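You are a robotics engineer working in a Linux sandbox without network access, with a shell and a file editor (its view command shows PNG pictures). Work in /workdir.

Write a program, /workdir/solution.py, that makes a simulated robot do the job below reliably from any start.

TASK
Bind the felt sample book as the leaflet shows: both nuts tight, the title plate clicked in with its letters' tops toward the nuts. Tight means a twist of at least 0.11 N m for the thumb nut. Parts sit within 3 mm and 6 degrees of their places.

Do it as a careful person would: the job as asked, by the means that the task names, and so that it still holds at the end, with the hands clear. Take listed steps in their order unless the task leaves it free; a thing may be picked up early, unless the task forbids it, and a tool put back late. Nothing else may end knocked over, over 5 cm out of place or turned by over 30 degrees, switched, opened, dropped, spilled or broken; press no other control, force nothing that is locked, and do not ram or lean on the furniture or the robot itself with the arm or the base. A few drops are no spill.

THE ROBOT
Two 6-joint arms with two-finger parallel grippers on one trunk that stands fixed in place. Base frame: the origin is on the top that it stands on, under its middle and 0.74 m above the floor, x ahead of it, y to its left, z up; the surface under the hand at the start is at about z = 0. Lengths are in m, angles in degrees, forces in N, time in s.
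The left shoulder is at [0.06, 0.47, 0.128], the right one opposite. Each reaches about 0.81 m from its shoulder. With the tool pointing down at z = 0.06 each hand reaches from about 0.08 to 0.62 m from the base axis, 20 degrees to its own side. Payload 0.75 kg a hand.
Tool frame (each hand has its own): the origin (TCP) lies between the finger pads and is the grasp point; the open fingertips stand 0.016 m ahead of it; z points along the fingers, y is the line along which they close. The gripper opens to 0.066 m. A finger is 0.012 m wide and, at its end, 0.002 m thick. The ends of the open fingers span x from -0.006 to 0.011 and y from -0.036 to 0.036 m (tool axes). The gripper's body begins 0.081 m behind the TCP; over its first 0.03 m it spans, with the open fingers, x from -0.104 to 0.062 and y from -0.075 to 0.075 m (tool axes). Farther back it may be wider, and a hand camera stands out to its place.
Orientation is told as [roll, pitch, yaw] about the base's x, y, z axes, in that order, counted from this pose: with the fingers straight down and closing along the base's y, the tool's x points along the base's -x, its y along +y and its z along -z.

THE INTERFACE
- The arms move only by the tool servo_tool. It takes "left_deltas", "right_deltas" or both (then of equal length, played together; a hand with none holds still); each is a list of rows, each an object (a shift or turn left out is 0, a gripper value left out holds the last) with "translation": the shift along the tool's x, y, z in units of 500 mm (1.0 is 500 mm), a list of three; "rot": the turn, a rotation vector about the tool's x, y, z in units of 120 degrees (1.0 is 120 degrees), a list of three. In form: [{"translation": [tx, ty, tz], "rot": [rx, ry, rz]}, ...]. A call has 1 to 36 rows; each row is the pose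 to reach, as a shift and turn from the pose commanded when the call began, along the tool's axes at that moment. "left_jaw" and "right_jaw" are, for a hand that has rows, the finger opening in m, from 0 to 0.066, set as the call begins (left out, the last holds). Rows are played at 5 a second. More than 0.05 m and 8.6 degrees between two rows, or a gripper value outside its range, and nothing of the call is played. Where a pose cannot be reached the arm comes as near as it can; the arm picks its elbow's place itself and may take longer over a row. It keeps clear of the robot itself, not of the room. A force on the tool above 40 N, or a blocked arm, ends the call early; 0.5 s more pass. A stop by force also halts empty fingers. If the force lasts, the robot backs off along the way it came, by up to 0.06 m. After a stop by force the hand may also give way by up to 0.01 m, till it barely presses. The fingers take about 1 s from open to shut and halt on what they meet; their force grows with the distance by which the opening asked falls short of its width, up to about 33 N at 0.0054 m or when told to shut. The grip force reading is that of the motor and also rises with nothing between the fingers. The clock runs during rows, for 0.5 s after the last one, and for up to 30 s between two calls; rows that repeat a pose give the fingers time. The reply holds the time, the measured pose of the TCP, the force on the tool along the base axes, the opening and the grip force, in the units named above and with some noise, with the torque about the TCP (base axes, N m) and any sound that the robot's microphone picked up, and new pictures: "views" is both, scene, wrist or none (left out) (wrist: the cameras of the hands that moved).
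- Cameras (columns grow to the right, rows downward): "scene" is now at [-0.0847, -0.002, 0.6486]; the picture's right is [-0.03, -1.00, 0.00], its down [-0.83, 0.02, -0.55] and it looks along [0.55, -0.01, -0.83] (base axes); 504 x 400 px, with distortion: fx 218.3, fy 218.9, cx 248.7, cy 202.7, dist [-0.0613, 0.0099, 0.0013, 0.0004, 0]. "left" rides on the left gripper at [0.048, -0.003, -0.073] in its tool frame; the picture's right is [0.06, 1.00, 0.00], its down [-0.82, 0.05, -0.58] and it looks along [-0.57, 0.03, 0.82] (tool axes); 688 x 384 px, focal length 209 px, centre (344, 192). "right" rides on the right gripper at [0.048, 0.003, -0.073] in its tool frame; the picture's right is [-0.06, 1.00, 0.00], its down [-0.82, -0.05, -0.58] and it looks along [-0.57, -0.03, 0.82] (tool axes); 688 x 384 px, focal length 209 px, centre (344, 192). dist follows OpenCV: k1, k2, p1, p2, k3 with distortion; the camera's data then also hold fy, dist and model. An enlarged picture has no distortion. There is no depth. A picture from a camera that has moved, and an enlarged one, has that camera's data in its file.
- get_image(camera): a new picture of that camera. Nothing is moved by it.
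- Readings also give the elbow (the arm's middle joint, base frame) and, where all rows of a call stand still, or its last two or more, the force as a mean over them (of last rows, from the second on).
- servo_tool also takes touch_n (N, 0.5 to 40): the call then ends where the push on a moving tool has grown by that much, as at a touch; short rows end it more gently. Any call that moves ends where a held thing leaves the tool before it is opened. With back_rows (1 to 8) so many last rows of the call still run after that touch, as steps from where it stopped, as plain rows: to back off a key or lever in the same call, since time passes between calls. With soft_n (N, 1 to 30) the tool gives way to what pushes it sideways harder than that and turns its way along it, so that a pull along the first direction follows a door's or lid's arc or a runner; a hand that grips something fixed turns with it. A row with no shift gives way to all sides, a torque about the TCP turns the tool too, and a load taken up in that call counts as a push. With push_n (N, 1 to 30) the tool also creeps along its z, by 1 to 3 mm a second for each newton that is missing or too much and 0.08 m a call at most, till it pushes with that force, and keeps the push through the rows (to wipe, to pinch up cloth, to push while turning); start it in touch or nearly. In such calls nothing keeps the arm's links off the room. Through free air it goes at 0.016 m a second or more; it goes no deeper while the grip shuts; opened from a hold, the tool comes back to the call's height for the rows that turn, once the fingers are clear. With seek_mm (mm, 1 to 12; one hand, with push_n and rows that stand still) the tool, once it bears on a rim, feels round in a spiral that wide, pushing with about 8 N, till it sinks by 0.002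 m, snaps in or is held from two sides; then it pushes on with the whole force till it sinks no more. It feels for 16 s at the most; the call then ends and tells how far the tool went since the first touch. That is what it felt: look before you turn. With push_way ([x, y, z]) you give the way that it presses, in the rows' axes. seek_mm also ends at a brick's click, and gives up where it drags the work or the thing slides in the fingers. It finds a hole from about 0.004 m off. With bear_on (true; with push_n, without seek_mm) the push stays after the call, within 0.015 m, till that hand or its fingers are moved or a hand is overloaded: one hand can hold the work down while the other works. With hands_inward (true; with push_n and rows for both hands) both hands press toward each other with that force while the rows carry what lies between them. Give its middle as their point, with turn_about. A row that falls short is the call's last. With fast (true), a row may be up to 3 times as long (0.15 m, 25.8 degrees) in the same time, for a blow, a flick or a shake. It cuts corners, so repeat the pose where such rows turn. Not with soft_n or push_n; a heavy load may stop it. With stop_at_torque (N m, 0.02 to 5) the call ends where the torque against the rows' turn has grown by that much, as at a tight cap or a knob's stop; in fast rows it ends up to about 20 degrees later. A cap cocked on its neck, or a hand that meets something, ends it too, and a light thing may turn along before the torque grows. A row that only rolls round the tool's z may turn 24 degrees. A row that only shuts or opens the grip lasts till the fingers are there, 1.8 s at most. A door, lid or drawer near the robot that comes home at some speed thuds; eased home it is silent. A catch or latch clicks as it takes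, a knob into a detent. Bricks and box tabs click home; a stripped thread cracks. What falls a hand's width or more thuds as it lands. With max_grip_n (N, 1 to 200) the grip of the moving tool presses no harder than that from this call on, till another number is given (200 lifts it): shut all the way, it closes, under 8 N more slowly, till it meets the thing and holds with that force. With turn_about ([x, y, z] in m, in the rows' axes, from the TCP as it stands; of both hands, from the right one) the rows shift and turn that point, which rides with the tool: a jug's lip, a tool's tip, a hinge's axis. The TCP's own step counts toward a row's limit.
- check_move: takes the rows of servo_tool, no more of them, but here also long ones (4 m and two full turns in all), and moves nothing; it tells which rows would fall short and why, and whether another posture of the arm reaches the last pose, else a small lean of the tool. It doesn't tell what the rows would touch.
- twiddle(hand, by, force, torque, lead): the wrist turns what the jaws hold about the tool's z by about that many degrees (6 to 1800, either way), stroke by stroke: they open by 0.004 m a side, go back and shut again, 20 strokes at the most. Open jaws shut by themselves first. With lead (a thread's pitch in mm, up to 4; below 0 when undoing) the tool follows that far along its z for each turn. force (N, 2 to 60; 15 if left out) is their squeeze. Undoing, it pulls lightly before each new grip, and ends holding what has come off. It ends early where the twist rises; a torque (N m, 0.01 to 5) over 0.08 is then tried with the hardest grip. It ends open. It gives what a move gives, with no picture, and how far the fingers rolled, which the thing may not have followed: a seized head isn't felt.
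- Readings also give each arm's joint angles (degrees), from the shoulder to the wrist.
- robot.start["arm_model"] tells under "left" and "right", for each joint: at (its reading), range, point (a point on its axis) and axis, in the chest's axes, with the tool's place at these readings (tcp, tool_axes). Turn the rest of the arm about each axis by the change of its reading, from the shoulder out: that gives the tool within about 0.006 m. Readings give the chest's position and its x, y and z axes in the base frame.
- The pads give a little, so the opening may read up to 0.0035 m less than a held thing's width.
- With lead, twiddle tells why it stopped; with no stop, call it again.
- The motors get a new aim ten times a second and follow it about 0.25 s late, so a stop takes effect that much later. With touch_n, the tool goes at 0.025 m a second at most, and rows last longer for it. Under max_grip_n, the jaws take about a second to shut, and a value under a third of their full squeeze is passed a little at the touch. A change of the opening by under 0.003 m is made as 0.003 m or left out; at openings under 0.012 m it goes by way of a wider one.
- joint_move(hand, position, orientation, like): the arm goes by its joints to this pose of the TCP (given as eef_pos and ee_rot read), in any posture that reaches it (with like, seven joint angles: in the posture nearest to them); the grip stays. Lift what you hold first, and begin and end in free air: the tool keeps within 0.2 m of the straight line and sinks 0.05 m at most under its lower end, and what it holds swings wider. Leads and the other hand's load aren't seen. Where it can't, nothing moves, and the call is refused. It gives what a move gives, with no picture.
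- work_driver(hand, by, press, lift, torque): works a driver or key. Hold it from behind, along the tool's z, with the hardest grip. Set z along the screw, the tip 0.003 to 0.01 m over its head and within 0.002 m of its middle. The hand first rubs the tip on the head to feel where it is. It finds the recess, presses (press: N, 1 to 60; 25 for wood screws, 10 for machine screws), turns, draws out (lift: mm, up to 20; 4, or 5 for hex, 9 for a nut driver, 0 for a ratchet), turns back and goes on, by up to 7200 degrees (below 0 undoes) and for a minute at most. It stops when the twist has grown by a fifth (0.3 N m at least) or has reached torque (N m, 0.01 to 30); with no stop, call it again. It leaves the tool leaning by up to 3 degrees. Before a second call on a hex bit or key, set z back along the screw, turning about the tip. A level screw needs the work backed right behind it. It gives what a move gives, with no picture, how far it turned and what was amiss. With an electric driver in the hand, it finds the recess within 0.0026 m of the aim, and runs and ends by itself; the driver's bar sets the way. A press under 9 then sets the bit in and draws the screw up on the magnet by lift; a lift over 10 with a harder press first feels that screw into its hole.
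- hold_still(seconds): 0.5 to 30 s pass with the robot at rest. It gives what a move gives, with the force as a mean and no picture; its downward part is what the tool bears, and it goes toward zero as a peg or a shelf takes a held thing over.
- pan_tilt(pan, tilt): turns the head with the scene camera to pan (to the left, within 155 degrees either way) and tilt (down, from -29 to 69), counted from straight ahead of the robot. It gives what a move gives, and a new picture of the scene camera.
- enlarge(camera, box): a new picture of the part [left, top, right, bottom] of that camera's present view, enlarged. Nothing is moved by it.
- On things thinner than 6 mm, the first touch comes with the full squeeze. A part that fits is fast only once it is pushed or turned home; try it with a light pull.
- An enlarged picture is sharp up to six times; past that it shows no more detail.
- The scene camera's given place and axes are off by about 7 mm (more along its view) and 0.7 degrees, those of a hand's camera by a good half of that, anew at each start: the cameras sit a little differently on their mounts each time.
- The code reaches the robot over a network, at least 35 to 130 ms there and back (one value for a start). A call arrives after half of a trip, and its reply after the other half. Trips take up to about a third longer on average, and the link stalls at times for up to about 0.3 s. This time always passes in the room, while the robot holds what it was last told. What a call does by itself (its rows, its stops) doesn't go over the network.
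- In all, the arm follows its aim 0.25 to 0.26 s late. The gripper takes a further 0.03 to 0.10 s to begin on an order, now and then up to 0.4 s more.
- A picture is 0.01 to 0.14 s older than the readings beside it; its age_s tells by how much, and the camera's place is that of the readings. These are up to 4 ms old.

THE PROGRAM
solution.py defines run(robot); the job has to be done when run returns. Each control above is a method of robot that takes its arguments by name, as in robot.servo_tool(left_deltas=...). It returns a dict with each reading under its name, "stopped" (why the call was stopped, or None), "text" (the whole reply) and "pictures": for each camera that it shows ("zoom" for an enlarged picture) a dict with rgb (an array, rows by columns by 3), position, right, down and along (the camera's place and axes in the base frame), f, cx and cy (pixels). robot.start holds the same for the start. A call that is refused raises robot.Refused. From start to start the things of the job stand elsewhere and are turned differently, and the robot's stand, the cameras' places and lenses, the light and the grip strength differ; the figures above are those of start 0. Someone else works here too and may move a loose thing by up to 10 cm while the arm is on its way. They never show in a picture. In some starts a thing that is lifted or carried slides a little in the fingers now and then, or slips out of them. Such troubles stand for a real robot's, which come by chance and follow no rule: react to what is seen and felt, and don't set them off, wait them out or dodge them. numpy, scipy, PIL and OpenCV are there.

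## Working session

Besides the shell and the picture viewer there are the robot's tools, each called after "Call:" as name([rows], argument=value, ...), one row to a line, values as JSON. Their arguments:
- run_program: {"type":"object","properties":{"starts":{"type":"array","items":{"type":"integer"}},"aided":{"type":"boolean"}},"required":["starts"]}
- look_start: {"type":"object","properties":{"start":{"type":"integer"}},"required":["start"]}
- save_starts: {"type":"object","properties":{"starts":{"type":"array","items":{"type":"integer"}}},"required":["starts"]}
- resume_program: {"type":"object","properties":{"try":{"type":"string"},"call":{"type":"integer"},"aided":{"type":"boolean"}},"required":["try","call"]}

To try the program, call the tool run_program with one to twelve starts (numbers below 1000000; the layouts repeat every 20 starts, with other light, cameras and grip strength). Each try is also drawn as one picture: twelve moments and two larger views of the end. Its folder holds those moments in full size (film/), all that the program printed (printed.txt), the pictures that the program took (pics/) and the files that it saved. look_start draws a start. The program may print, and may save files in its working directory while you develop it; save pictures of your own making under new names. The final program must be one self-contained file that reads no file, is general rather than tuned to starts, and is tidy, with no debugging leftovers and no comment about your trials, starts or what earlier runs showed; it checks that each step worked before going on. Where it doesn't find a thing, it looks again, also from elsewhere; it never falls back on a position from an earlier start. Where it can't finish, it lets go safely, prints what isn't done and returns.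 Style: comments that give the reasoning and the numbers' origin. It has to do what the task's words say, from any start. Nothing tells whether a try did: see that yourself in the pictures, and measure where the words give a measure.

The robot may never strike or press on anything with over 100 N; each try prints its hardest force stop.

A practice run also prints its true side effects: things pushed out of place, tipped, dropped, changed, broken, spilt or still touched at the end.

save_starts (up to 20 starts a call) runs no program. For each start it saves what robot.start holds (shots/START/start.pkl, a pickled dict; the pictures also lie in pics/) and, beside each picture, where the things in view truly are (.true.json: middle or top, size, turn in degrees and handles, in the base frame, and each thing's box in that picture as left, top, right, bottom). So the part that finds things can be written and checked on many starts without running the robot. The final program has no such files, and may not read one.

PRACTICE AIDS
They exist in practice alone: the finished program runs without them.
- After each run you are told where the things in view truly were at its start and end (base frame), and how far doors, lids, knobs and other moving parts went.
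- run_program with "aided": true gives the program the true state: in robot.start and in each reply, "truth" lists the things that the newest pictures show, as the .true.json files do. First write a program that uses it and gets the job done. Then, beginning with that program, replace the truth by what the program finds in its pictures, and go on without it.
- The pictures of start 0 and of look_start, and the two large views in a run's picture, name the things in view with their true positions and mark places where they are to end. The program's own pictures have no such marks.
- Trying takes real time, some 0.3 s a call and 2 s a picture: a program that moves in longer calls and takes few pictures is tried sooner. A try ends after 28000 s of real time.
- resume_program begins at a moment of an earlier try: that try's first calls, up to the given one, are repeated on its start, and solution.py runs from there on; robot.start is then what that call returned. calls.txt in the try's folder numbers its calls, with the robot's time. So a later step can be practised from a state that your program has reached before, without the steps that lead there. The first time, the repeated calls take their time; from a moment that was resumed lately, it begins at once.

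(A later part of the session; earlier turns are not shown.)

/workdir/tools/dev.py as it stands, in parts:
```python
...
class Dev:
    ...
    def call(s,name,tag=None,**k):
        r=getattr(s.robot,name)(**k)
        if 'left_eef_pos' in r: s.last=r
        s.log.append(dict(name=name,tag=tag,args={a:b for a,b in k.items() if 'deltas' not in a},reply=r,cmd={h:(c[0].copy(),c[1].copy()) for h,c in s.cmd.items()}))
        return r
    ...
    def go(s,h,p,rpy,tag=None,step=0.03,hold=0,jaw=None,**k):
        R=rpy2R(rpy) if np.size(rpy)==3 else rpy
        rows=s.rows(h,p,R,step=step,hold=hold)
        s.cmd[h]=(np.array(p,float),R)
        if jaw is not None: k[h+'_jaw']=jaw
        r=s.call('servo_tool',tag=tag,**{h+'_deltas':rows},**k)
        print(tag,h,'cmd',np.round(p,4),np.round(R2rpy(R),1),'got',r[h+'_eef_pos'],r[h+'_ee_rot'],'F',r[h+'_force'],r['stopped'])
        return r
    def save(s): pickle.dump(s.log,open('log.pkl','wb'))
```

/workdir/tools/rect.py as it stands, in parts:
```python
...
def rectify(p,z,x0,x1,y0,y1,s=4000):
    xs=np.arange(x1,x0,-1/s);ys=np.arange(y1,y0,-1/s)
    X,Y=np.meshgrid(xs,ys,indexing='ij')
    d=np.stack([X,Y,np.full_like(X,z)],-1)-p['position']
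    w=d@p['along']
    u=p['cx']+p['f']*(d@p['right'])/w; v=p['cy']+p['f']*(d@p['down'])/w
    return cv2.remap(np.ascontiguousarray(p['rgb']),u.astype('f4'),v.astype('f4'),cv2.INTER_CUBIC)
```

View /workdir/pics/m.png

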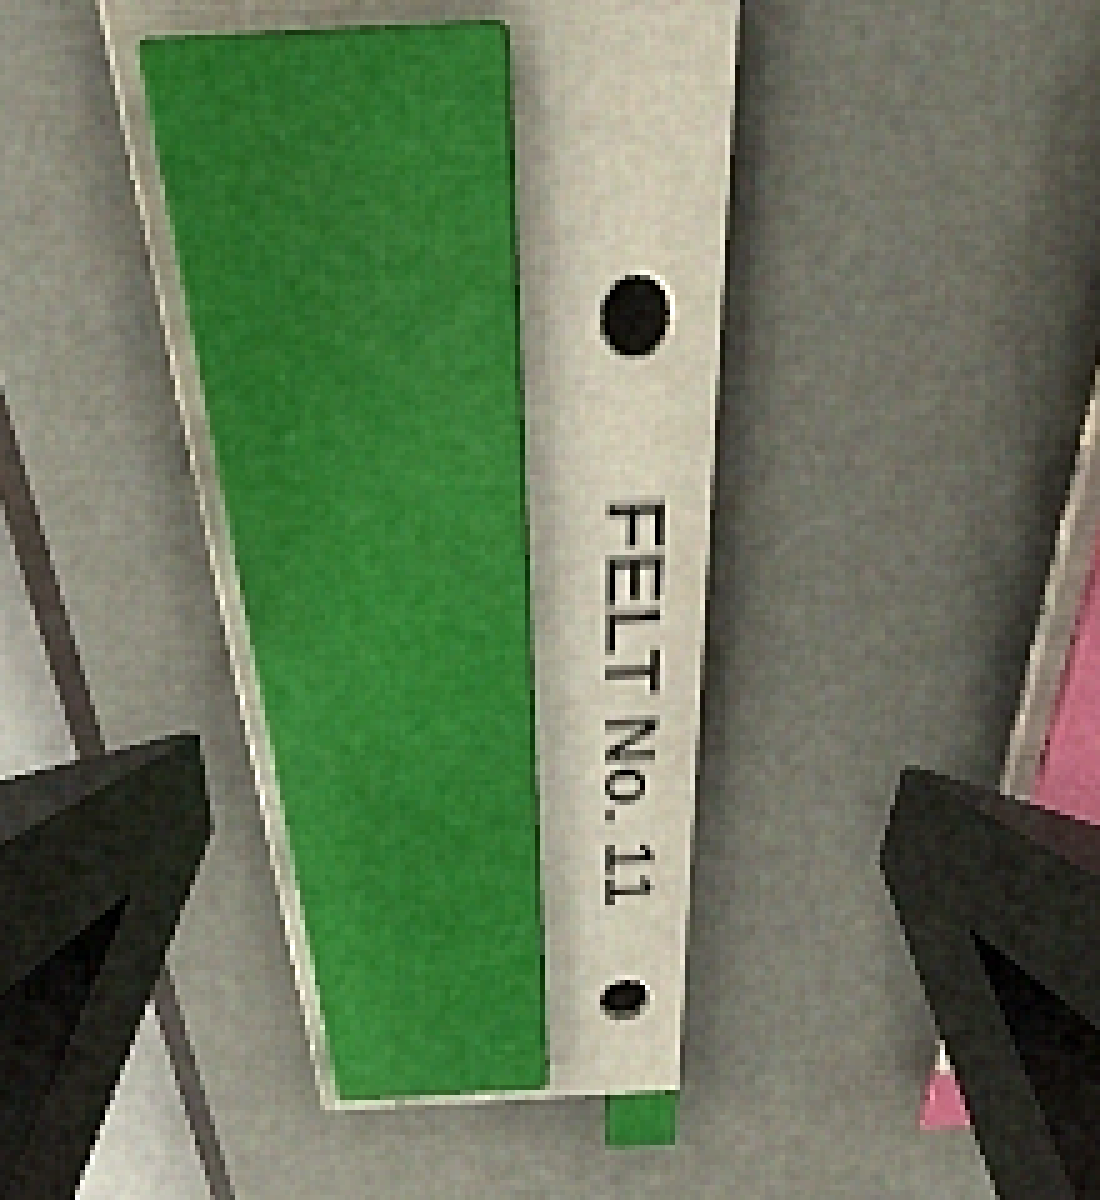

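```bash
mkdir -p /workdir/src; cd /workdir; cat > src/a_vision.py <<'EOF'
import cv2
import numpy as np
from scipy.ndimage import gaussian_filter1d
from scipy.spatial import ConvexHull
from scipy.spatial.transform import Rotation

MM = 0.001
DEG = np.pi / 180
UP = np.array([0.0, 0.0, 1.0])


# ---------------------------------------------------------------- poses

def pose(rot=None, at=(0, 0, 0)):
    T = np.eye(4)
    if rot is not None:
        T[:3, :3] = rot
    T[:3, 3] = at
    return T


def turn(vector):
    return Rotation.from_rotvec(vector).as_matrix()


def turn_vector(rot):
    return Rotation.from_matrix(rot).as_rotvec()


def inverse(T):
    return pose(T[:3, :3].T, -T[:3, :3].T @ T[:3, 3])


def apply(T, points):
    return np.asarray(points) @ T[:3, :3].T + T[:3, 3]


def unit(v):
    return v / np.maximum(np.linalg.norm(v, axis=-1, keepdims=True), 1e-12)


def nudged(T, step):
    """T shifted by step[:3] and turned by step[3:] about its own origin (outer axes)."""
    return pose(turn(step[3:]) @ T[:3, :3], T[:3, 3] + step[:3])


def gap(goal, now):
    """The step for which nudged(now, step) is goal."""
    return np.r_[goal[:3, 3] - now[:3, 3], turn_vector(goal[:3, :3] @ now[:3, :3].T)]


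# ---------------------------------------------------------------- shapes

class Solid:
    """A convex piece of one colour; colour None only hides what is behind it."""

    def __init__(self, corners_mm, colour, edges=True):
        self.corners = np.array(corners_mm, float) * MM
        self.colour = colour
        hull = ConvexHull(self.corners)
        self.planes, face = np.unique(hull.equations.round(7), axis=0, return_inverse=True)
        face = face.ravel()
        found = []
        for i, (triangle, neighbours) in enumerate(zip(hull.simplices, hull.neighbors)):
            for k, j in enumerate(neighbours):
                if edges and colour is not None and face[i] < face[j]:
                    found.append([*np.delete(triangle, k), face[i], face[j]])
        self.edges = np.array(found, int).reshape(-1, 4)


def box(xs, ys, zs, colour, **more):
    return Solid([(x, y, z) for x in xs for y in ys for z in zs], colour, **more)


def drum(x, y, profile, colour, sides=16, **more):
    """An upright round piece; profile lists (radius, height)."""
    angles = np.arange(sides) * 2 * np.pi / sides
    return Solid([(x + r * np.cos(a), y + r * np.sin(a), z) for r, z in profile for a in angles],
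                 colour, **more)


class Thing:
    def __init__(self, name, solids, T=None):
        self.name, self.solids = name, solids
        self.T = np.eye(4) if T is None else T


# ---------------------------------------------------------------- pictures

# Brightness counts for less than hue: shadows change the first and leave the second.
CHANNELS = np.array([[0.33, 0.33, 0.33], [0.9, -0.9, 0.0], [0.45, 0.45, -0.9]], np.float32)


class View:
    """A picture, its lens, and T, where the camera is believed to be (x right, y down)."""

    def __init__(self, picture, T):
        rgb = np.ascontiguousarray(picture["rgb"])
        self.f, self.centre = picture["f"], np.array([picture["cx"], picture["cy"]]) - 0.5
        if "dist" in picture:
            K = np.array([[self.f, 0, self.centre[0]], [0, picture["fy"], self.centre[1]], [0, 0, 1]])
            plain = np.array([[self.f, 0, self.centre[0]], [0, self.f, self.centre[1]], [0, 0, 1]])
            rgb = cv2.undistort(rgb, K, np.array(picture["dist"], float), None, plain)
        self.rgb, self.T = rgb.astype(np.float32), T
        self.size = np.array(rgb.shape[1::-1])
        self.blurred = {}

    def channels(self, scale):
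        if scale not in self.blurred:
            self.blurred[scale] = cv2.GaussianBlur(self.rgb @ CHANNELS.T, (0, 0), 0.7 * scale)
        return self.blurred[scale]

    def project(self, points):
        local = apply(inverse(self.T), points)
        return local[..., :2] / np.maximum(local[..., 2:], 1e-6) * self.f + self.centre

    def rays(self, pixels):
        flat = (np.asarray(pixels, float) - self.centre) / self.f
        return np.concatenate([flat, np.ones_like(flat[..., :1])], -1) @ self.T[:3, :3].T

    def on_level(self, pixels, z):
        rays = self.rays(pixels)
        return self.T[:3, 3] + rays * (z - self.T[2, 3]) / rays[..., 2:]

    def holds(self, pixels, margin=0):
        return np.all((pixels >= margin) & (pixels <= self.size - 1 - margin), axis=-1)


def camera_pose(picture):
    axes = np.column_stack([picture["right"], picture["down"], picture["along"]])
    return pose(Rotation.from_matrix(axes).as_matrix(), picture["position"])


def sample(image, pixels):
    flat = np.asarray(pixels, np.float32).reshape(-1, 2)
    rows = -(-len(flat) // 1000)
    padded = np.zeros((rows * 1000, 2), np.float32)
    padded[:len(flat)] = flat
    out = cv2.remap(image, padded.reshape(rows, 1000, 2), None, cv2.INTER_LINEAR,
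                    borderMode=cv2.BORDER_REPLICATE)
    return out.reshape(rows * 1000, -1)[:len(flat)].reshape(*np.shape(pixels)[:-1], -1)


def render(view, things, pixels):
    """Colour, depth and index of the thing that the model shows at these pixels.

    The colour is NaN where it is unknown: on the robot and beyond the model.
    """
    shape = pixels.shape[:-1]
    pixels = pixels.reshape(-1, 2)
    rays = view.rays(pixels)
    depth = np.full(len(rays), np.inf)
    colour = np.full((len(rays), 3), np.nan)
    owner = np.full(len(rays), -1)
    u, v = pixels.T.copy()
    for index, thing in enumerate(things):
        to_camera = inverse(view.T) @ thing.T
        eye = apply(inverse(thing.T), view.T[:3, 3])
        for solid in thing.solids:
            local = apply(to_camera, solid.corners)
            if local[:, 2].max() < 0.005:
                continue
            flat = local[:, :2] / np.maximum(local[:, 2:], 1e-4) * view.f + view.centre
            low, high = flat.min(0), flat.max(0)
            near = np.flatnonzero((u >= low[0]) & (u <= high[0]) & (v >= low[1]) & (v <= high[1]))
            if not len(near):
                continue
            normals = solid.planes[:, :3] @ thing.T[:3, :3].T
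            slope = rays[near] @ normals.T
            with np.errstate(divide="ignore", invalid="ignore"):
                t = -(solid.planes[:, :3] @ eye + solid.planes[:, 3]) / slope
            entries = np.where(slope < 0, t, -np.inf)
            face = entries.argmax(1)
            enter = entries.max(1)
            hit = (enter < np.where(slope > 0, t, np.inf).min(1)) & (enter > 0) & (enter < depth[near])
            near = near[hit]
            depth[near], owner[near] = enter[hit], index
            # Light comes from above: upright faces show about two thirds as bright.
            shade = 0.65 + 0.35 * np.clip(normals[face[hit], 2], 0, 1)
            colour[near] = np.nan if solid.colour is None else shade[:, None] * solid.colour
    return colour.reshape(*shape, 3), depth.reshape(shape), owner.reshape(shape)


def outline(view, thing, spacing):
    """Points on the outlines of a thing's solids, their edges' directions (its own axes), and weights."""
    eye = apply(inverse(thing.T), view.T[:3, 3])
    starts, ends, tags = [], [], []
    for number, solid in enumerate(thing.solids):
        facing = solid.planes[:, :3] @ eye + solid.planes[:, 3] > 0
        edges = solid.edges[facing[solid.edges[:, 2]] != facing[solid.edges[:, 3]]]
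        starts.append(solid.corners[edges[:, 0]])
        ends.append(solid.corners[edges[:, 1]])
        tags.append(np.c_[np.full(len(edges), number), edges[:, :2]])
    starts, ends, tags = np.concatenate(starts), np.concatenate(ends), np.concatenate(tags)
    # Cut every edge into 1 mm bits, then keep one bit for each `spacing` pixels.
    counts = np.ceil(np.linalg.norm(ends - starts, axis=1) / MM).astype(int)
    edge = np.repeat(np.arange(len(counts)), counts)
    share = (np.arange(len(edge)) - np.repeat(np.cumsum(counts) - counts, counts) + 0.5) / counts[edge]
    bit = (ends - starts)[edge] / counts[edge, None]
    points = starts[edge] + share[:, None] * (ends - starts)[edge]
    pixels = view.project(apply(thing.T, points))
    length = np.linalg.norm(view.project(apply(thing.T, points + bit)) - pixels, axis=1)
    length = np.where(view.holds(pixels, 2), np.minimum(length, spacing), 0)
    keep = np.diff(np.floor(np.cumsum(length) / spacing), prepend=0) > 0
    return points[keep], unit(bit[keep]), np.c_[tags[edge], share][keep]


def match_edges(view, things, wanted, scale, reach):
    """Find the model's edges in the picture.

    Across each edge the model's colour profile is slid along the picture's, so that
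    neighbouring edges and side faces are allowed for. Steps are scale / 2 pixels, and the
    search goes reach * scale pixels either way. Returns for each point its thing's index,
    its place in the thing's axes, the normal, the pixel found and the correlation there.
    """
    parts = [(i, *outline(view, things[i], 4 + 2 * scale)) for i in wanted]
    index = np.concatenate([np.full(len(p), i) for i, p, _, _ in parts])
    local = np.concatenate([p for _, p, _, _ in parts])
    tags = np.concatenate([p for _, _, _, p in parts])
    world = np.concatenate([apply(things[i].T, p) for i, p, _, _ in parts])
    ahead = np.concatenate([apply(things[i].T, p + d * 1e-4) for i, p, d, _ in parts])
    pixels = view.project(world)
    tangent = unit(view.project(ahead) - pixels)
    normal = tangent[:, ::-1] * [1, -1]
    half, slide = 8, int(2 * reach)
    steps = (np.arange(-half, half) + 0.5) * scale / 2
    across = pixels[:, None] + steps[:, None] * normal[:, None]
    # The profiles beside the point keep corners, where an edge has no one normal, out.
    colour, _, _ = render(view, things, np.stack([across + s * 1.5 * tangent[:, None] for s in (-1, 1)]))
    _, depth, _ = render(view, things, pixels[:, None] + np.array([-0.05, 0.05])[:, None] * normal[:, None])
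    model = colour.mean(0) @ CHANNELS.T
    usable = (np.isfinite(model).all((1, 2)) & view.holds(across[:, 0]) & view.holds(across[:, -1])
              & (depth.min(1) > apply(inverse(view.T), world)[:, 2] - 0.7 * MM)
              & (np.abs(colour[0] - colour[1]).max(2).mean(1) < 6)
              & (np.linalg.norm(model[:, half] - model[:, half - 1], axis=1) > 12))
    index, local, pixels, tangent, normal, model, tags = (
        a[usable] for a in (index, local, pixels, tangent, normal, model, tags))
    if not usable.any():
        return index, local, normal, pixels, np.zeros(0), tags
    model = np.diff(gaussian_filter1d(model, 1.9, axis=1, mode="nearest"), axis=1)
    window = np.hanning(2 * half + 1)[1:-1]
    steps = (np.arange(-half - slide, half + slide) + 0.5) * scale / 2
    across = pixels[:, None] + steps[:, None] * normal[:, None]
    seen = np.diff(np.mean([sample(view.channels(scale), across + s * 1.5 * tangent[:, None])
                            for s in (-1, 0, 1)], axis=0), axis=1)
    seen = np.lib.stride_tricks.sliding_window_view(seen, len(window), axis=1)
    power = np.einsum("nwc,nwc,w->n", model, model, window)[:, None]
    # The added power keeps faint grain from correlating as well as a real edge.
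    score = np.einsum("nscw,nwc,w->ns", seen, model, window) / np.sqrt(
        power * (np.einsum("nscw,nscw,w->ns", seen, seen, window) + 0.03 * power))
    best = (score - 0.1 * np.linspace(-1, 1, 2 * slide + 1) ** 2).argmax(1).clip(1, 2 * slide - 1)
    before, peak, after = (score[np.arange(len(best)), best + k] for k in (-1, 0, 1))
    fine = np.clip(0.5 * (after - before) / np.maximum(2 * peak - before - after, 1e-6), -1, 1)
    found = pixels + normal * ((best - slide + fine) * scale / 2)[:, None]
    return index, local, normal, found, peak, tags


def edge_terms(view, points, normal, found):
    """Each edge's miss in pixels, and how it changes as its point shifts in the world."""
    local = apply(inverse(view.T), points)
    flat = local[:, :2] / local[:, 2:]
    miss = np.sum((found - flat * view.f - view.centre) * normal, axis=1)
    slope = np.c_[normal, -np.sum(normal * flat, axis=1)] * view.f / local[:, 2:]
    return miss, slope @ view.T[:3, :3].T
EOF
cat > tools/geom0.py <<'EOF'
from a_vision import *
COL=dict(board=(88,88,82),rim=(42,38,36),table=(130,130,126),wood=(108,82,54),card=(132,131,124),green=(34,82,34),blue=(28,50,112),red=(112,28,26),yellow=(140,108,18),pink=(130,72,86),teal=(20,54,52),back=(34,36,42),brass=(105,76,16),hole=(22,22,20),strip=(96,76,52),plate=(135,135,132))
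COL={k:np.array(v,float) for k,v in COL.items()}
P0=dict(bx=140,by=415,inx=137.5,iny=412.5,btop=12.2,bbot=12,
 nx0=28.5,nx1=34.5,ny0=69.5,ny1=75.5,nlx=15,nly=56,nh=15,
 rx=14,ry0=43,ry1=53,rh=20,
 trx=14,try0=12,try1=20,
 pegx=35,pegy=40,pegr=1.7,pegh=17,
 kx=28,ky=69,kh=16,px=18,py=40,pr=2.5,ptr=1.5,pc=52.5,ph=54,
 lx0=-44,lx1=8,ly0=-57,ly1=65,lh=3,fx0=-41,fx1=-9,fy0=-53,fy1=61,fh=5,hr=3.4,hy=40,
 sx=8,sy=57,sh=3,ch=3,
 gx=-24,gy=4,gix=10.5,giy=30.5,gox=12,goy=32,gh=5,
 tx=10,ty=30,th=6)
def build(P):
    g=type('G',(),P)
    C=COL
    b=[box((-600,900),(-900,900),(-10,0),C['table'],edges=False),box((-g.bx,g.bx),(-g.by,g.by),(0,g.bbot),C['rim']),box((-g.inx,g.inx),(-g.iny,g.iny),(11,g.btop),C['board'])]
    for sx in(-1,1):
        for sy in(-1,1):
            b.append(box((-60+sx*g.nx0,-60+sx*g.nx1),(sy*g.nly,sy*g.ny1),(12,g.nh),C['wood']))
            b.append(box((-60+sx*g.nlx,-60+sx*g.nx1),(sy*g.ny0,sy*g.ny1),(12,g.nh),C['wood']))
    SP=[(-90,335),(0,335),(90,335),(-90,-335),(0,-335)]
    for x,y in SP:
        for s in(-1,1): b.append(box((x-g.rx,x+g.rx),(y+s*g.ry0,y+s*g.ry1),(12,g.rh),C['wood']))
    for s in(-1,1):
        b.append(box((100-g.trx,100+g.trx),(s*g.try0,s*g.try1),(12,g.rh),C['wood']))
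        b.append(drum(g.pegx,s*g.pegy,[(g.pegr,12),(g.pegr,g.pegh)],C['wood']*0.8,sides=12))
    th=[Thing('board',b)]
    th.append(Thing('back',[box((-g.kx,g.kx),(-g.ky,g.ky),(12,g.kh),C['back'])]+[drum(g.px,s*g.py,[(g.pr,g.kh),(g.pr,g.pc),(g.ptr,g.ph)],C['brass']) for s in(-1,1)],pose(at=(-.06,0,0))))
    holes=lambda h:[drum(0,s*g.hy,[(g.hr,h-0.5),(g.hr,h+0.02)],C['hole']) for s in(-1,1)]
    for k,(n,x,y) in enumerate([('green',-90,175),('blue',90,-175),('red',90,175),('yellow',-90,-175),('pink',0,175)]):
        th.append(Thing(n,[box((g.lx0,g.lx1),(g.ly0,g.ly1),(0,g.lh),C['card']),box((g.fx0,g.fx1),(g.fy0,g.fy1),(g.lh-1,g.fh),C[n]),box((8-10.4*k,8-10.4*(k+1)),(-68,g.ly0),(0,g.lh),C[n],edges=False)]+holes(g.lh),pose(at=np.array([x+18,y,20])*MM)))
    for i,(x,y) in enumerate(SP):
        th.append(Thing('strip%d'%i,[box((-g.sx,g.sx),(-g.sy,g.sy),(0,g.sh),C['strip'])]+holes(g.sh),pose(at=np.array([x,y,20])*MM)))
    fr=[box((g.gx+s*g.gix,g.gx+s*g.gox),(g.gy-g.goy,g.gy+g.goy),(2,g.gh),C['brass']) for s in(-1,1)]+[box((g.gx-g.gox,g.gx+g.gox),(g.gy+s*g.giy,g.gy+s*g.goy),(2,g.gh),C['brass']) for s in(-1,1)]
    th.append(Thing('cover',[box((g.lx0,g.lx1),(g.ly0,g.ly1),(0,g.ch),C['teal'])]+fr+holes(g.ch),pose(at=np.array([18,-175,20])*MM)))
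    th.append(Thing('plate',[box((-g.tx,g.tx),(-g.ty,g.ty),(0,g.th),C['plate'])],pose(at=np.array([100,0,20])*MM)))
    return th
def fit_camera(view,things,wanted,levels=((4,6),(4,4),(2,4),(1,3),(1,2))):
    T0=view.T.copy()
    for scale,reach in levels:
        idx,loc,nrm,found,peak,tags=match_edges(view,things,wanted,scale,reach)
        Ts=np.array([t.T for t in things])[idx]
        W=np.einsum('nij,nj->ni',Ts[:,:3,:3],loc)+Ts[:,:3,3]
        for it in range(8):
            miss,sl=edge_terms(view,W,nrm,found)
            J=-np.c_[sl,np.cross(W-view.T[:3,3],sl)]
            sig=max(0.3*scale,np.median(np.abs(miss[peak>0.6]))*1.2)
            w=np.clip((peak-0.6)/0.25,0,1)/(1+(miss/sig/1.5)**2)**2/sig**2
            pr=np.diag(1/np.array([.01]*3+[.05]*3)**2)
            view.T=nudged(view.T,np.linalg.solve(J.T@(J*w[:,None])+pr,J.T@(w*miss)+pr@gap(T0,view.T)))
    return idx,loc,nrm,found,peak,tags,miss
def overlay(view,things,res,S=2,gain=1.6):
    idx,loc,nrm,found,peak,tags,miss=res
    im=cv2.resize(np.clip(view.rgb*gain,0,255).astype('u1'),None,fx=S,fy=S,interpolation=cv2.INTER_LINEAR)
    for f,n,m,p in zip(found,nrm,miss,peak):
        a=f-n*m
        pt=lambda q:tuple(np.round(((q+0.5)*S-0.5)*16).astype(int))
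        c=(255,0,0) if p<0.7 else (0,255,255) if abs(m)<0.5 else (255,0,255)
        cv2.circle(im,pt(a),16,c,-1,cv2.LINE_AA,4)
        if p>=0.7: cv2.line(im,pt(a),pt(a+n*m*4),c,1,cv2.LINE_AA,4)
    return im
EOF
cat > tools/t1.py <<'EOF'
import sys,pickle,time; sys.path[:0]=['src','tools']
from geom0 import *
from PIL import Image
L=pickle.load(open('runs/004_start0/log.pkl','rb'))
things=build(P0)
B=inverse(pose(at=(0.365,-0.01,0)))
ims=[]
for l in L:
    for c,p in l['reply']['pictures'].items():
        if c=='zoom': continue
        v=View(p,B@camera_pose(p)); T0=v.T.copy(); t=time.time()
        res=fit_camera(v,things,range(len(things)))
        g=gap(v.T,T0)
        print(l['tag'],c,(g[:3]*1000).round(1),(g[3:]/DEG).round(2),len(res[0]),(res[4]>0.7).sum(),np.median(np.abs(res[-1][res[4]>0.7])).round(2),round(time.time()-t,2))
        if l['tag'] in 'aehiqo': ims.append(overlay(v,things,res,S=1.5))
Image.fromarray(np.vstack([np.hstack(ims[i:i+2]) for i in (0,2,4)])).save('pics/m.png')
EOF
python3 tools/t1.py
```

```text
a left [ 1.8 -3.   4.2] [ 1.46 -2.08 -4.95] 613 543 0.11 0.22
b left [ 1.9 -3.9  3.7] [ 1.25 -1.98 -5.66] 752 632 0.17 0.23
c left [ 1.7 -4.   3.3] [ 1.13 -2.   -6.  ] 691 494 0.18 0.21
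d left [ 3.  -1.4  3.7] [ 1.94 -1.46 -5.9 ] 666 405 0.16 0.21
e left [ 2.9 -2.   3.2] [ 1.77 -1.44 -6.21] 637 346 0.17 0.2
f left [12.5 -3.6 -2.2] [ 0.57  1.22 -3.88] 463 315 0.25 0.15
g left [ 6.  -4.6 -0.4] [ 0.55  0.05 -4.4 ] 529 344 0.41 0.17
h left [ 4.5 -5.4  0.3] [ 0.71 -0.27 -4.66] 549 310 0.27 0.18
i left [ -2.7   1.4 -13.9] [ 0.17  0.84 -1.86] 560 235 0.45 0.18
j left [ -2.9   1.6 -13.5] [ 0.13  0.81 -1.79] 565 237 0.42 0.18
k left [-2.7 -3.5  0.5] [ 0.38 -2.89 -4.8 ] 784 386 0.16 0.27
l left [-4.3 -4.1  3. ] [ 0.72 -2.78 -6.02] 585 338 0.17 0.24
m left [ 2.8 -1.5  5.1] [ 1.99 -1.9  -4.24] 512 382 0.09 0.19
n right [ 6.  -3.7 -4.1] [-2.27  1.87  0.07] 613 490 0.12 0.2
o right [ 6.6 -4.4 -4.2] [-2.23  1.91  0.16] 748 536 0.16 0.23
p right [ 6.4 -4.6 -4.4] [-2.22  1.96  0.17] 838 564 0.21 0.24
q right [ 7.4 -4.7 -5.1] [-2.78  0.96  0.07] 570 459 0.25 0.19
```

View /workdir/pics/m.png

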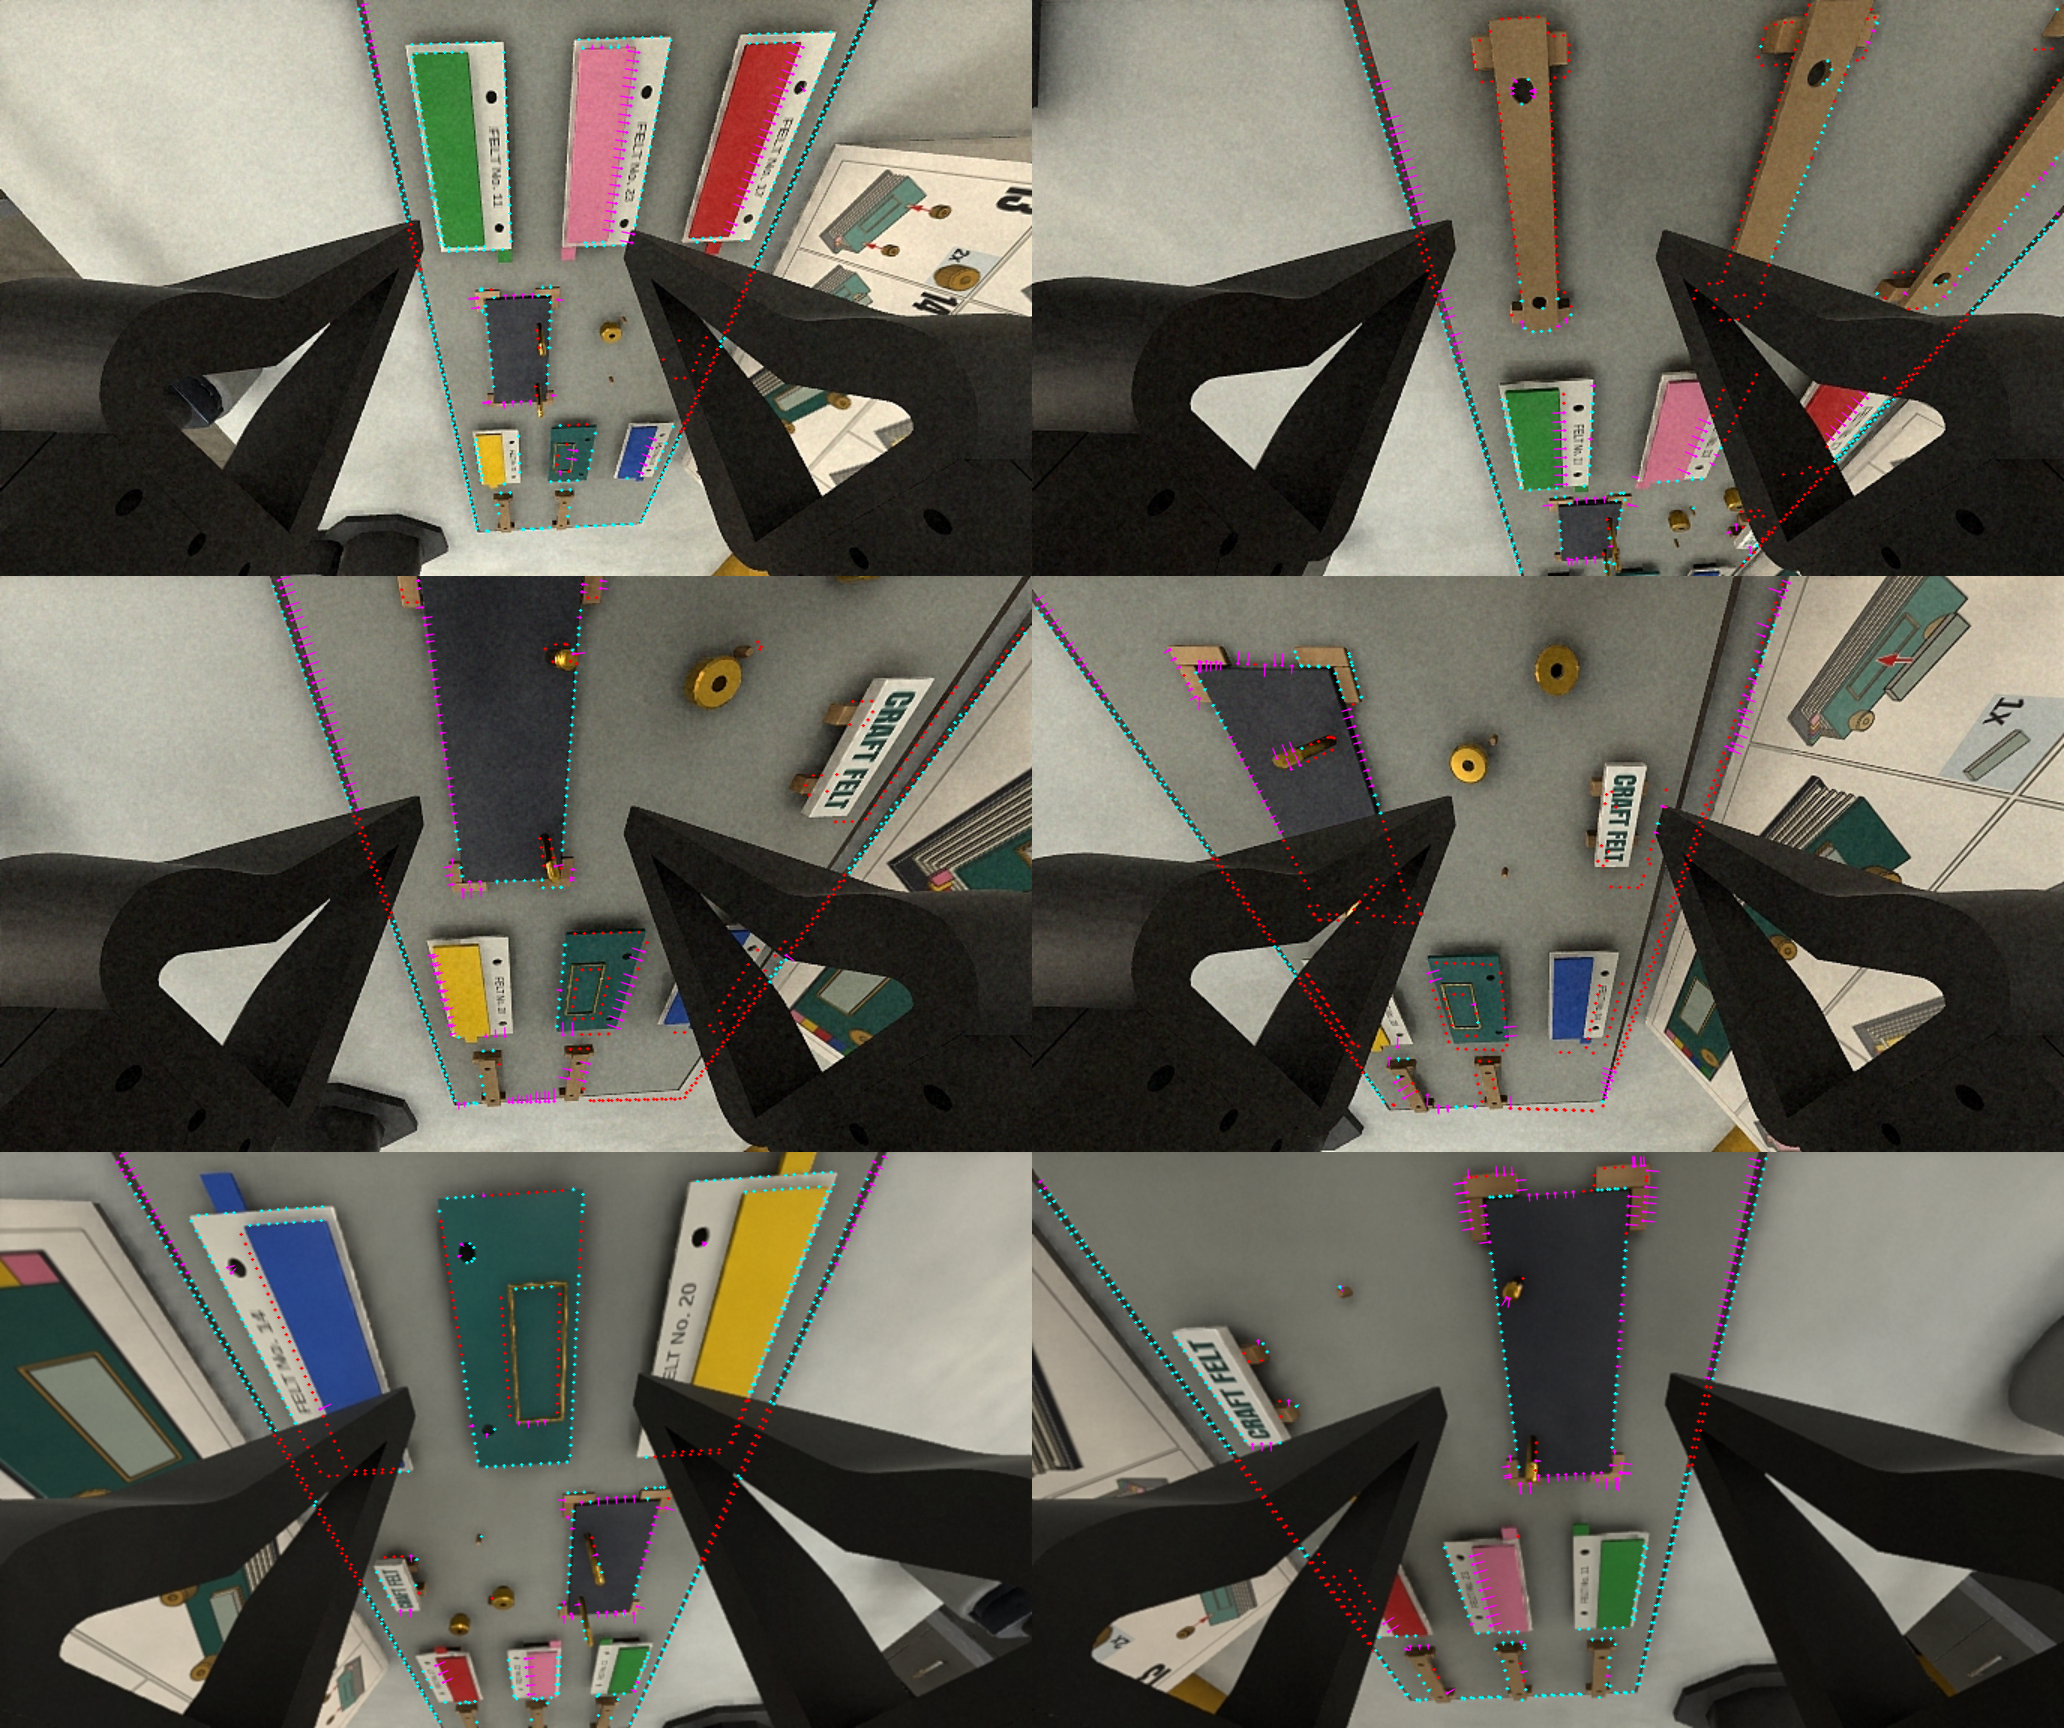

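```bash
cd /workdir; cat tools/dev.py > solution.py; cat >> solution.py <<'EOF'
def run(robot):
    d=Dev(robot)
    print(robot.start['arm_model'])
    for h,s in (('left',1),('right',-1)):
        d.go(h,[0.14,s*0.16,0.10],[0,0,s*90*(-1)],hold=2)
        d.go(h,[0.14,s*0.16,0.10],[0,0,s*90*(-1)],hold=2,tag='f66',views='wrist')
        d.call('enlarge',tag='z66',camera=h,box=[258,108,430,204])
        for j in (0.052,0.02,0.0):
            d.go(h,[0.14,s*0.16,0.10],[0,0,s*90*(-1)],hold=6,jaw=j,tag='f%d'%(j*1000),views='wrist')
            d.call('enlarge',tag='z%d'%(j*1000),camera=h,box=[258,108,430,204])
        d.go(h,[0.25,s*0.30,0.16],[0,0,s*90*(-1)],jaw=0.066)
    # small steps
    c=np.array([0.305,0.0,0.10]); rpy=[0,-12,-90]
    d.go('left',c,rpy,hold=2,tag='s',views='wrist')
    for k in range(3):
        r=d.call('hold_still',tag='hold',seconds=3); print(r['left_eef_pos'],r['left_ee_rot'])
    for ax in range(3):
        for o in (2,4,6,8,10,8,6,4,2,0,-2,-4,-6,0):
            p=c.copy(); p[ax]+=o/1000
            d.go('left',p,rpy,hold=1,tag='s%d'%ax,views='wrist')
    d.save()
EOF
```

```text
(no output)
```

Call:
run_program(starts=[0])

```text
start 0: the program ran to its end; ended at 81 s after 66 calls; force stops 0; side effects: none; picture: runs/006_start0/film.png
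truly, at the start (base frame, m): green sample leaf middle [0.275, 0.164, 0.022], turned -90.0 degrees; spacer strip middle [0.275, 0.325, 0.022], turned -90.0 degrees; blue sample leaf middle [0.455, -0.186, 0.022], turned -90.0 degrees; spacer strip middle [0.365, 0.325, 0.022], turned -90.0 degrees; red sample leaf middle [0.455, 0.164, 0.022], turned -90.0 degrees; spacer strip middle [0.455, 0.325, 0.022], turned -90.0 degrees; yellow sample leaf middle [0.275, -0.186, 0.022], turned -90.0 degrees; spacer strip middle [0.275, -0.345, 0.022], turned -90.0 degrees; pink sample leaf middle [0.365, 0.164, 0.022], turned -90.0 degrees; spacer strip middle [0.365, -0.345, 0.022], turned -90.0 degrees; front cover middle [0.365, -0.181, 0.023], turned -90.0 degrees; thumb nut middle [0.43, 0.059, 0.019], turned 75.0 degrees; thumb nut middle [0.388, 0.02, 0.019], turned -176.0 degrees; title plate middle [0.465, -0.01, 0.023], turned -90.0 degrees; back cover middle [0.305, -0.01, 0.033], turned -90.0 degrees; sample book kit board middle [0.365, -0.01, 0.01], turned -90.0 degrees
truly, at the end (base frame, m): green sample leaf middle [0.275, 0.164, 0.022], turned -90.0 degrees; spacer strip middle [0.275, 0.325, 0.022], turned -90.0 degrees; blue sample leaf middle [0.455, -0.186, 0.022], turned -90.0 degrees; spacer strip middle [0.365, 0.325, 0.022], turned -90.0 degrees; red sample leaf middle [0.455, 0.164, 0.022], turned -90.0 degrees; spacer strip middle [0.455, 0.325, 0.022], turned -90.0 degrees; yellow sample leaf middle [0.275, -0.186, 0.022], turned -90.0 degrees; spacer strip middle [0.275, -0.345, 0.022], turned -90.0 degrees; pink sample leaf middle [0.365, 0.164, 0.022], turned -90.0 degrees; spacer strip middle [0.365, -0.345, 0.022], turned -90.0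 degrees; front cover middle [0.365, -0.181, 0.023], turned -90.0 degrees; thumb nut middle [0.43, 0.059, 0.019], turned 75.0 degrees; thumb nut middle [0.388, 0.02, 0.019], turned -176.0 degrees; title plate middle [0.465, -0.01, 0.023], turned -90.0 degrees; back cover middle [0.305, -0.01, 0.033], turned -90.0 degrees; sample book kit board middle [0.365, -0.01, 0.01], turned -90.0 degrees
7, 4.8, -1.9] None
s1 left cmd [0.305 0.002 0.1  ] [  0. -12. -90.] got [0.3065, 0.0044, 0.1006] [0.2, -11.8, -90.1] F [-3.3, 6.8, -0.8] None
s1 left cmd [0.305 0.    0.1  ] [  0. -12. -90.] got [0.3066, 0.0033, 0.1015] [0.2, -11.9, -90.1] F [-3.4, 7.5, -1.3] None
s1 left cmd [ 0.305 -0.002  0.1  ] [  0. -12. -90.] got [0.3058, 0.0006, 0.1008] [0.2, -11.9, -90.1] F [-4.8, 7.9, -1.2] None
s1 left cmd [ 0.305 -0.004  0.1  ] [  0. -12. -90.] got [0.3064, -0.0017, 0.1006] [0.2, -11.9, -90.1] F [-4.6, 7.3, -1.1] None
s1 left cmd [ 0.305 -0.006  0.1  ] [  0. -12. -90.] got [0.3065, -0.0033, 0.1007] [0.1, -11.9, -90.1] F [-4.5, 8.0, -0.8] None
s1 left cmd [0.305 0.    0.1  ] [  0. -12. -90.] got [0.3053, -0.0013, 0.0959] [-0.1, -11.6, -90.0] F [3.3, -5.0, 1.1] None
s2 left cmd [0.305 0.    0.102] [  0. -12. -90.] got [0.3052, -0.0011, 0.0959] [-0.1, -11.5, -90.0] F [1.5, -3.1, -1.1] None
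s2 left cmd [0.305 0.    0.104] [  0. -12. -90.] got [0.3046, -0.0001, 0.0961] [-0.3, -11.2, -90.0] F [-1.1, 1.5, -1.7] None
s2 left cmd [0.305 0.    0.106] [  0. -12. -90.] got [0.3039, 0.0008, 0.0962] [-0.4, -11.0, -90.0] F [1.7, -1.5, -0.8] None
s2 left cmd [0.305 0.    0.108] [  0. -12. -90.] got [0.3036, 0.0017, 0.0967] [-0.6, -10.7, -90.1] F [-0.5, 1.1, -3.9] None
s2 left cmd [0.305 0.    0.11 ] [  0. -12. -90.] got [0.3035, 0.0016, 0.0981] [-0.6, -10.7, -90.1] F [-0.8, 1.4, -3.9] None
s2 left cmd [0.305 0.    0.108] [  0. -12. -90.] got [0.3036, 0.0015, 0.0985] [-0.6, -10.7, -90.1] F [0.8, -1.9, -1.8] None
s2 left cmd [0.305 0.    0.106] [  0. -12. -90.] got [0.3045, 0.0004, 0.0989] [-0.4, -11.1, -90.1] F [2.3, -3.6, -0.1] None
s2 left cmd [0.305 0.    0.104] [  0. -12. -90.] got [0.3048, -0.0006, 0.0992] [-0.2, -11.3, -90.1] F [2.7, -4.0, 0.0] None
s2 left cmd [0.305 0.    0.102] [  0. -12. -90.] got [0.3056, -0.0013, 0.0988] [0.0, -11.6, -90.1] F [3.3, -4.8, 0.6] None
s2 left cmd [0.305 0.    0.1  ] [  0. -12. -90.] got [0.3055, -0.0011, 0.0979] [0.0, -11.6, -90.1] F [3.5, -5.5, 1.3] None
s2 left cmd [0.305 0.    0.098] [  0. -12. -90.] got [0.3057, -0.0014, 0.0979] [0.1, -11.8, -90.0] F [1.1, -3.0, 0.1] None
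s2 left cmd [0.305 0.    0.096] [  0. -12. -90.] got [0.3056, -0.0012, 0.096] [0.1, -11.8, -90.0] F [2.2, -3.9, 2.1] None
s2 left cmd [0.305 0.    0.094] [  0. -12. -90.] got [0.3062, -0.002, 0.0958] [0.3, -12.0, -90.2] F [1.3, -3.3, 2.7] None
s2 left cmd [0.305 0.    0.1  ] [  0. -12. -90.] got [0.3051, -0.0002, 0.0953] [0.0, -11.5, -90.2] F [0.3, -0.8, -1.1] None
```

```bash
cd /workdir; sed -n '14,50p' runs/006_start0/printed.txt | cut -c1-140; python3 -c "
import pickle,numpy as np
from PIL import Image
L=pickle.load(open('runs/006_start0/log.pkl','rb'))
ims=[list(l['reply']['pictures'].values())[0]['rgb'] for l in L if l['tag'] and l['tag'][0] in 'fz']
print([ (l['tag'],l['reply']['left_opening'],l['reply']['left_gripper_force']) for l in L if l['tag'] and l['tag'][0] in 'f'])
a=np.vstack([np.hstack([ims[i],ims[i+1],ims[i+9]]) for i in (0,2,4,6)])
Image.fromarray(a).point(lambda v:min(255,int(255*(v/150)**0.6))).save('pics/m.png')
"
```

```text
s left cmd [0.305 0.    0.1  ] [  0. -12. -90.] got [0.303, 0.0028, 0.1017] [0.3, -11.7, -90.3] F [-4.3, 7.3, -0.9] None
[0.3031, 0.0022, 0.1021] [0.3, -11.7, -90.3]
[0.3032, 0.0018, 0.1022] [0.3, -11.8, -90.3]
[0.3033, 0.0013, 0.1021] [0.3, -11.8, -90.3]
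s0 left cmd [0.307 0.    0.1  ] [  0. -12. -90.] got [0.304, 0.0004, 0.1015] [0.3, -11.8, -90.3] F [-4.3, 7.4, -1.2] None
s0 left cmd [0.309 0.    0.1  ] [  0. -12. -90.] got [0.3069, 0.0005, 0.1013] [0.3, -11.8, -90.2] F [-4.8, 7.6, -1.3] None
s0 left cmd [0.311 0.    0.1  ] [  0. -12. -90.] got [0.309, 0.0002, 0.1018] [0.3, -11.8, -90.2] F [-4.5, 7.7, -2.0] None
s0 left cmd [0.313 0.    0.1  ] [  0. -12. -90.] got [0.3108, 0.0012, 0.102] [0.3, -11.8, -90.2] F [-5.1, 7.6, -2.0] None
s0 left cmd [0.315 0.    0.1  ] [  0. -12. -90.] got [0.3129, 0.0002, 0.1025] [0.3, -11.8, -90.2] F [-4.3, 7.5, -1.3] None
s0 left cmd [0.313 0.    0.1  ] [  0. -12. -90.] got [0.3129, 0.0001, 0.1025] [0.3, -11.8, -90.2] F [-2.1, 3.2, -0.4] None
s0 left cmd [0.311 0.    0.1  ] [  0. -12. -90.] got [0.3131, -0.0002, 0.1024] [0.3, -11.9, -90.2] F [0.3, -0.8, 0.5] None
s0 left cmd [0.309 0.    0.1  ] [  0. -12. -90.] got [0.3124, -0.0009, 0.1021] [0.3, -11.9, -90.2] F [2.7, -3.2, 1.7] None
s0 left cmd [0.307 0.    0.1  ] [  0. -12. -90.] got [0.3103, -0.0003, 0.0996] [0.2, -11.8, -90.2] F [2.4, -4.6, 1.0] None
s0 left cmd [0.305 0.    0.1  ] [  0. -12. -90.] got [0.3082, -0.0, 0.0967] [0.0, -11.6, -90.2] F [3.3, -6.1, 1.3] None
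s0 left cmd [0.303 0.    0.1  ] [  0. -12. -90.] got [0.3052, -0.0004, 0.0951] [-0.1, -11.4, -90.1] F [3.8, -5.8, 0.3] None
s0 left cmd [0.301 0.    0.1  ] [  0. -12. -90.] got [0.3037, 0.0003, 0.0927] [-0.2, -11.2, -90.0] F [4.4, -6.6, 0.1] None
s0 left cmd [0.299 0.    0.1  ] [  0. -12. -90.] got [0.3004, 0.0001, 0.091] [-0.4, -11.0, -90.0] F [4.8, -9.1, -0.8] None
s0 left cmd [0.305 0.    0.1  ] [  0. -12. -90.] got [0.3024, 0.0016, 0.0911] [-0.4, -10.9, -90.0] F [-1.3, 1.3, -2.8] None
s1 left cmd [0.305 0.002 0.1  ] [  0. -12. -90.] got [0.3029, 0.0017, 0.0914] [-0.4, -10.9, -90.1] F [2.0, -4.0, -0.2] None
s1 left cmd [0.305 0.004 0.1  ] [  0. -12. -90.] got [0.3032, 0.0031, 0.0896] [-0.4, -10.8, -90.1] F [5.4, -10.1, -0.5] None
s1 left cmd [0.305 0.006 0.1  ] [  0. -12. -90.] got [0.3033, 0.0044, 0.0902] [-0.4, -10.9, -90.1] F [5.7, -9.4, -0.3] None
s1 left cmd [0.305 0.008 0.1  ] [  0. -12. -90.] got [0.304, 0.0066, 0.09] [-0.3, -10.8, -90.2] F [5.0, -9.3, -0.3] None
s1 left cmd [0.305 0.01  0.1  ] [  0. -12. -90.] got [0.3043, 0.0097, 0.09] [-0.3, -10.9, -90.2] F [4.5, -9.0, -0.9] None
s1 left cmd [0.305 0.008 0.1  ] [  0. -12. -90.] got [0.3043, 0.0098, 0.0902] [-0.3, -10.9, -90.2] F [0.6, -3.8, -1.0] None
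s1 left cmd [0.305 0.006 0.1  ] [  0. -12. -90.] got [0.3045, 0.0097, 0.0911] [-0.2, -11.0, -90.2] F [-1.0, 2.1, -3.6] None
s1 left cmd [0.305 0.004 0.1  ] [  0. -12. -90.] got [0.3055, 0.0075, 0.0951] [-0.1, -11.3, -90.1] F [-1.7, 4.8, -1.9] None
s1 left cmd [0.305 0.002 0.1  ] [  0. -12. -90.] got [0.3065, 0.0044, 0.1006] [0.2, -11.8, -90.1] F [-3.3, 6.8, -0.8] None
s1 left cmd [0.305 0.    0.1  ] [  0. -12. -90.] got [0.3066, 0.0033, 0.1015] [0.2, -11.9, -90.1] F [-3.4, 7.5, -1.3] None
s1 left cmd [ 0.305 -0.002  0.1  ] [  0. -12. -90.] got [0.3058, 0.0006, 0.1008] [0.2, -11.9, -90.1] F [-4.8, 7.9, -1.2] None
s1 left cmd [ 0.305 -0.004  0.1  ] [  0. -12. -90.] got [0.3064, -0.0017, 0.1006] [0.2, -11.9, -90.1] F [-4.6, 7.3, -1.1] None
s1 left cmd [ 0.305 -0.006  0.1  ] [  0. -12. -90.] got [0.3065, -0.0033, 0.1007] [0.1, -11.9, -90.1] F [-4.5, 8.0, -0.8] None
s1 left cmd [0.305 0.    0.1  ] [  0. -12. -90.] got [0.3053, -0.0013, 0.0959] [-0.1, -11.6, -90.0] F [3.3, -5.0, 1.1] None
s2 left cmd [0.305 0.    0.102] [  0. -12. -90.] got [0.3052, -0.0011, 0.0959] [-0.1, -11.5, -90.0] F [1.5, -3.1, -1.1] None
s2 left cmd [0.305 0.    0.104] [  0. -12. -90.] got [0.3046, -0.0001, 0.0961] [-0.3, -11.2, -90.0] F [-1.1, 1.5, -1.7] None
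s2 left cmd [0.305 0.    0.106] [  0. -12. -90.] got [0.3039, 0.0008, 0.0962] [-0.4, -11.0, -90.0] F [1.7, -1.5, -0.8] None
s2 left cmd [0.305 0.    0.108] [  0. -12. -90.] got [0.3036, 0.0017, 0.0967] [-0.6, -10.7, -90.1] F [-0.5, 1.1, -3.9] None
s2 left cmd [0.305 0.    0.11 ] [  0. -12. -90.] got [0.3035, 0.0016, 0.0981] [-0.6, -10.7, -90.1] F [-0.8, 1.4, -3.9] None
[('f66', 0.0661, 0.0), ('f52', 0.052, 0.1), ('f20', 0.02, 0.0), ('f0', 0.0, 26.3), ('f66', 0.0661, 0.1), ('f52', 0.0661, 0.1), ('f20', 0.0661, 0.0), ('f0', 0.0661, 0.0)]
```

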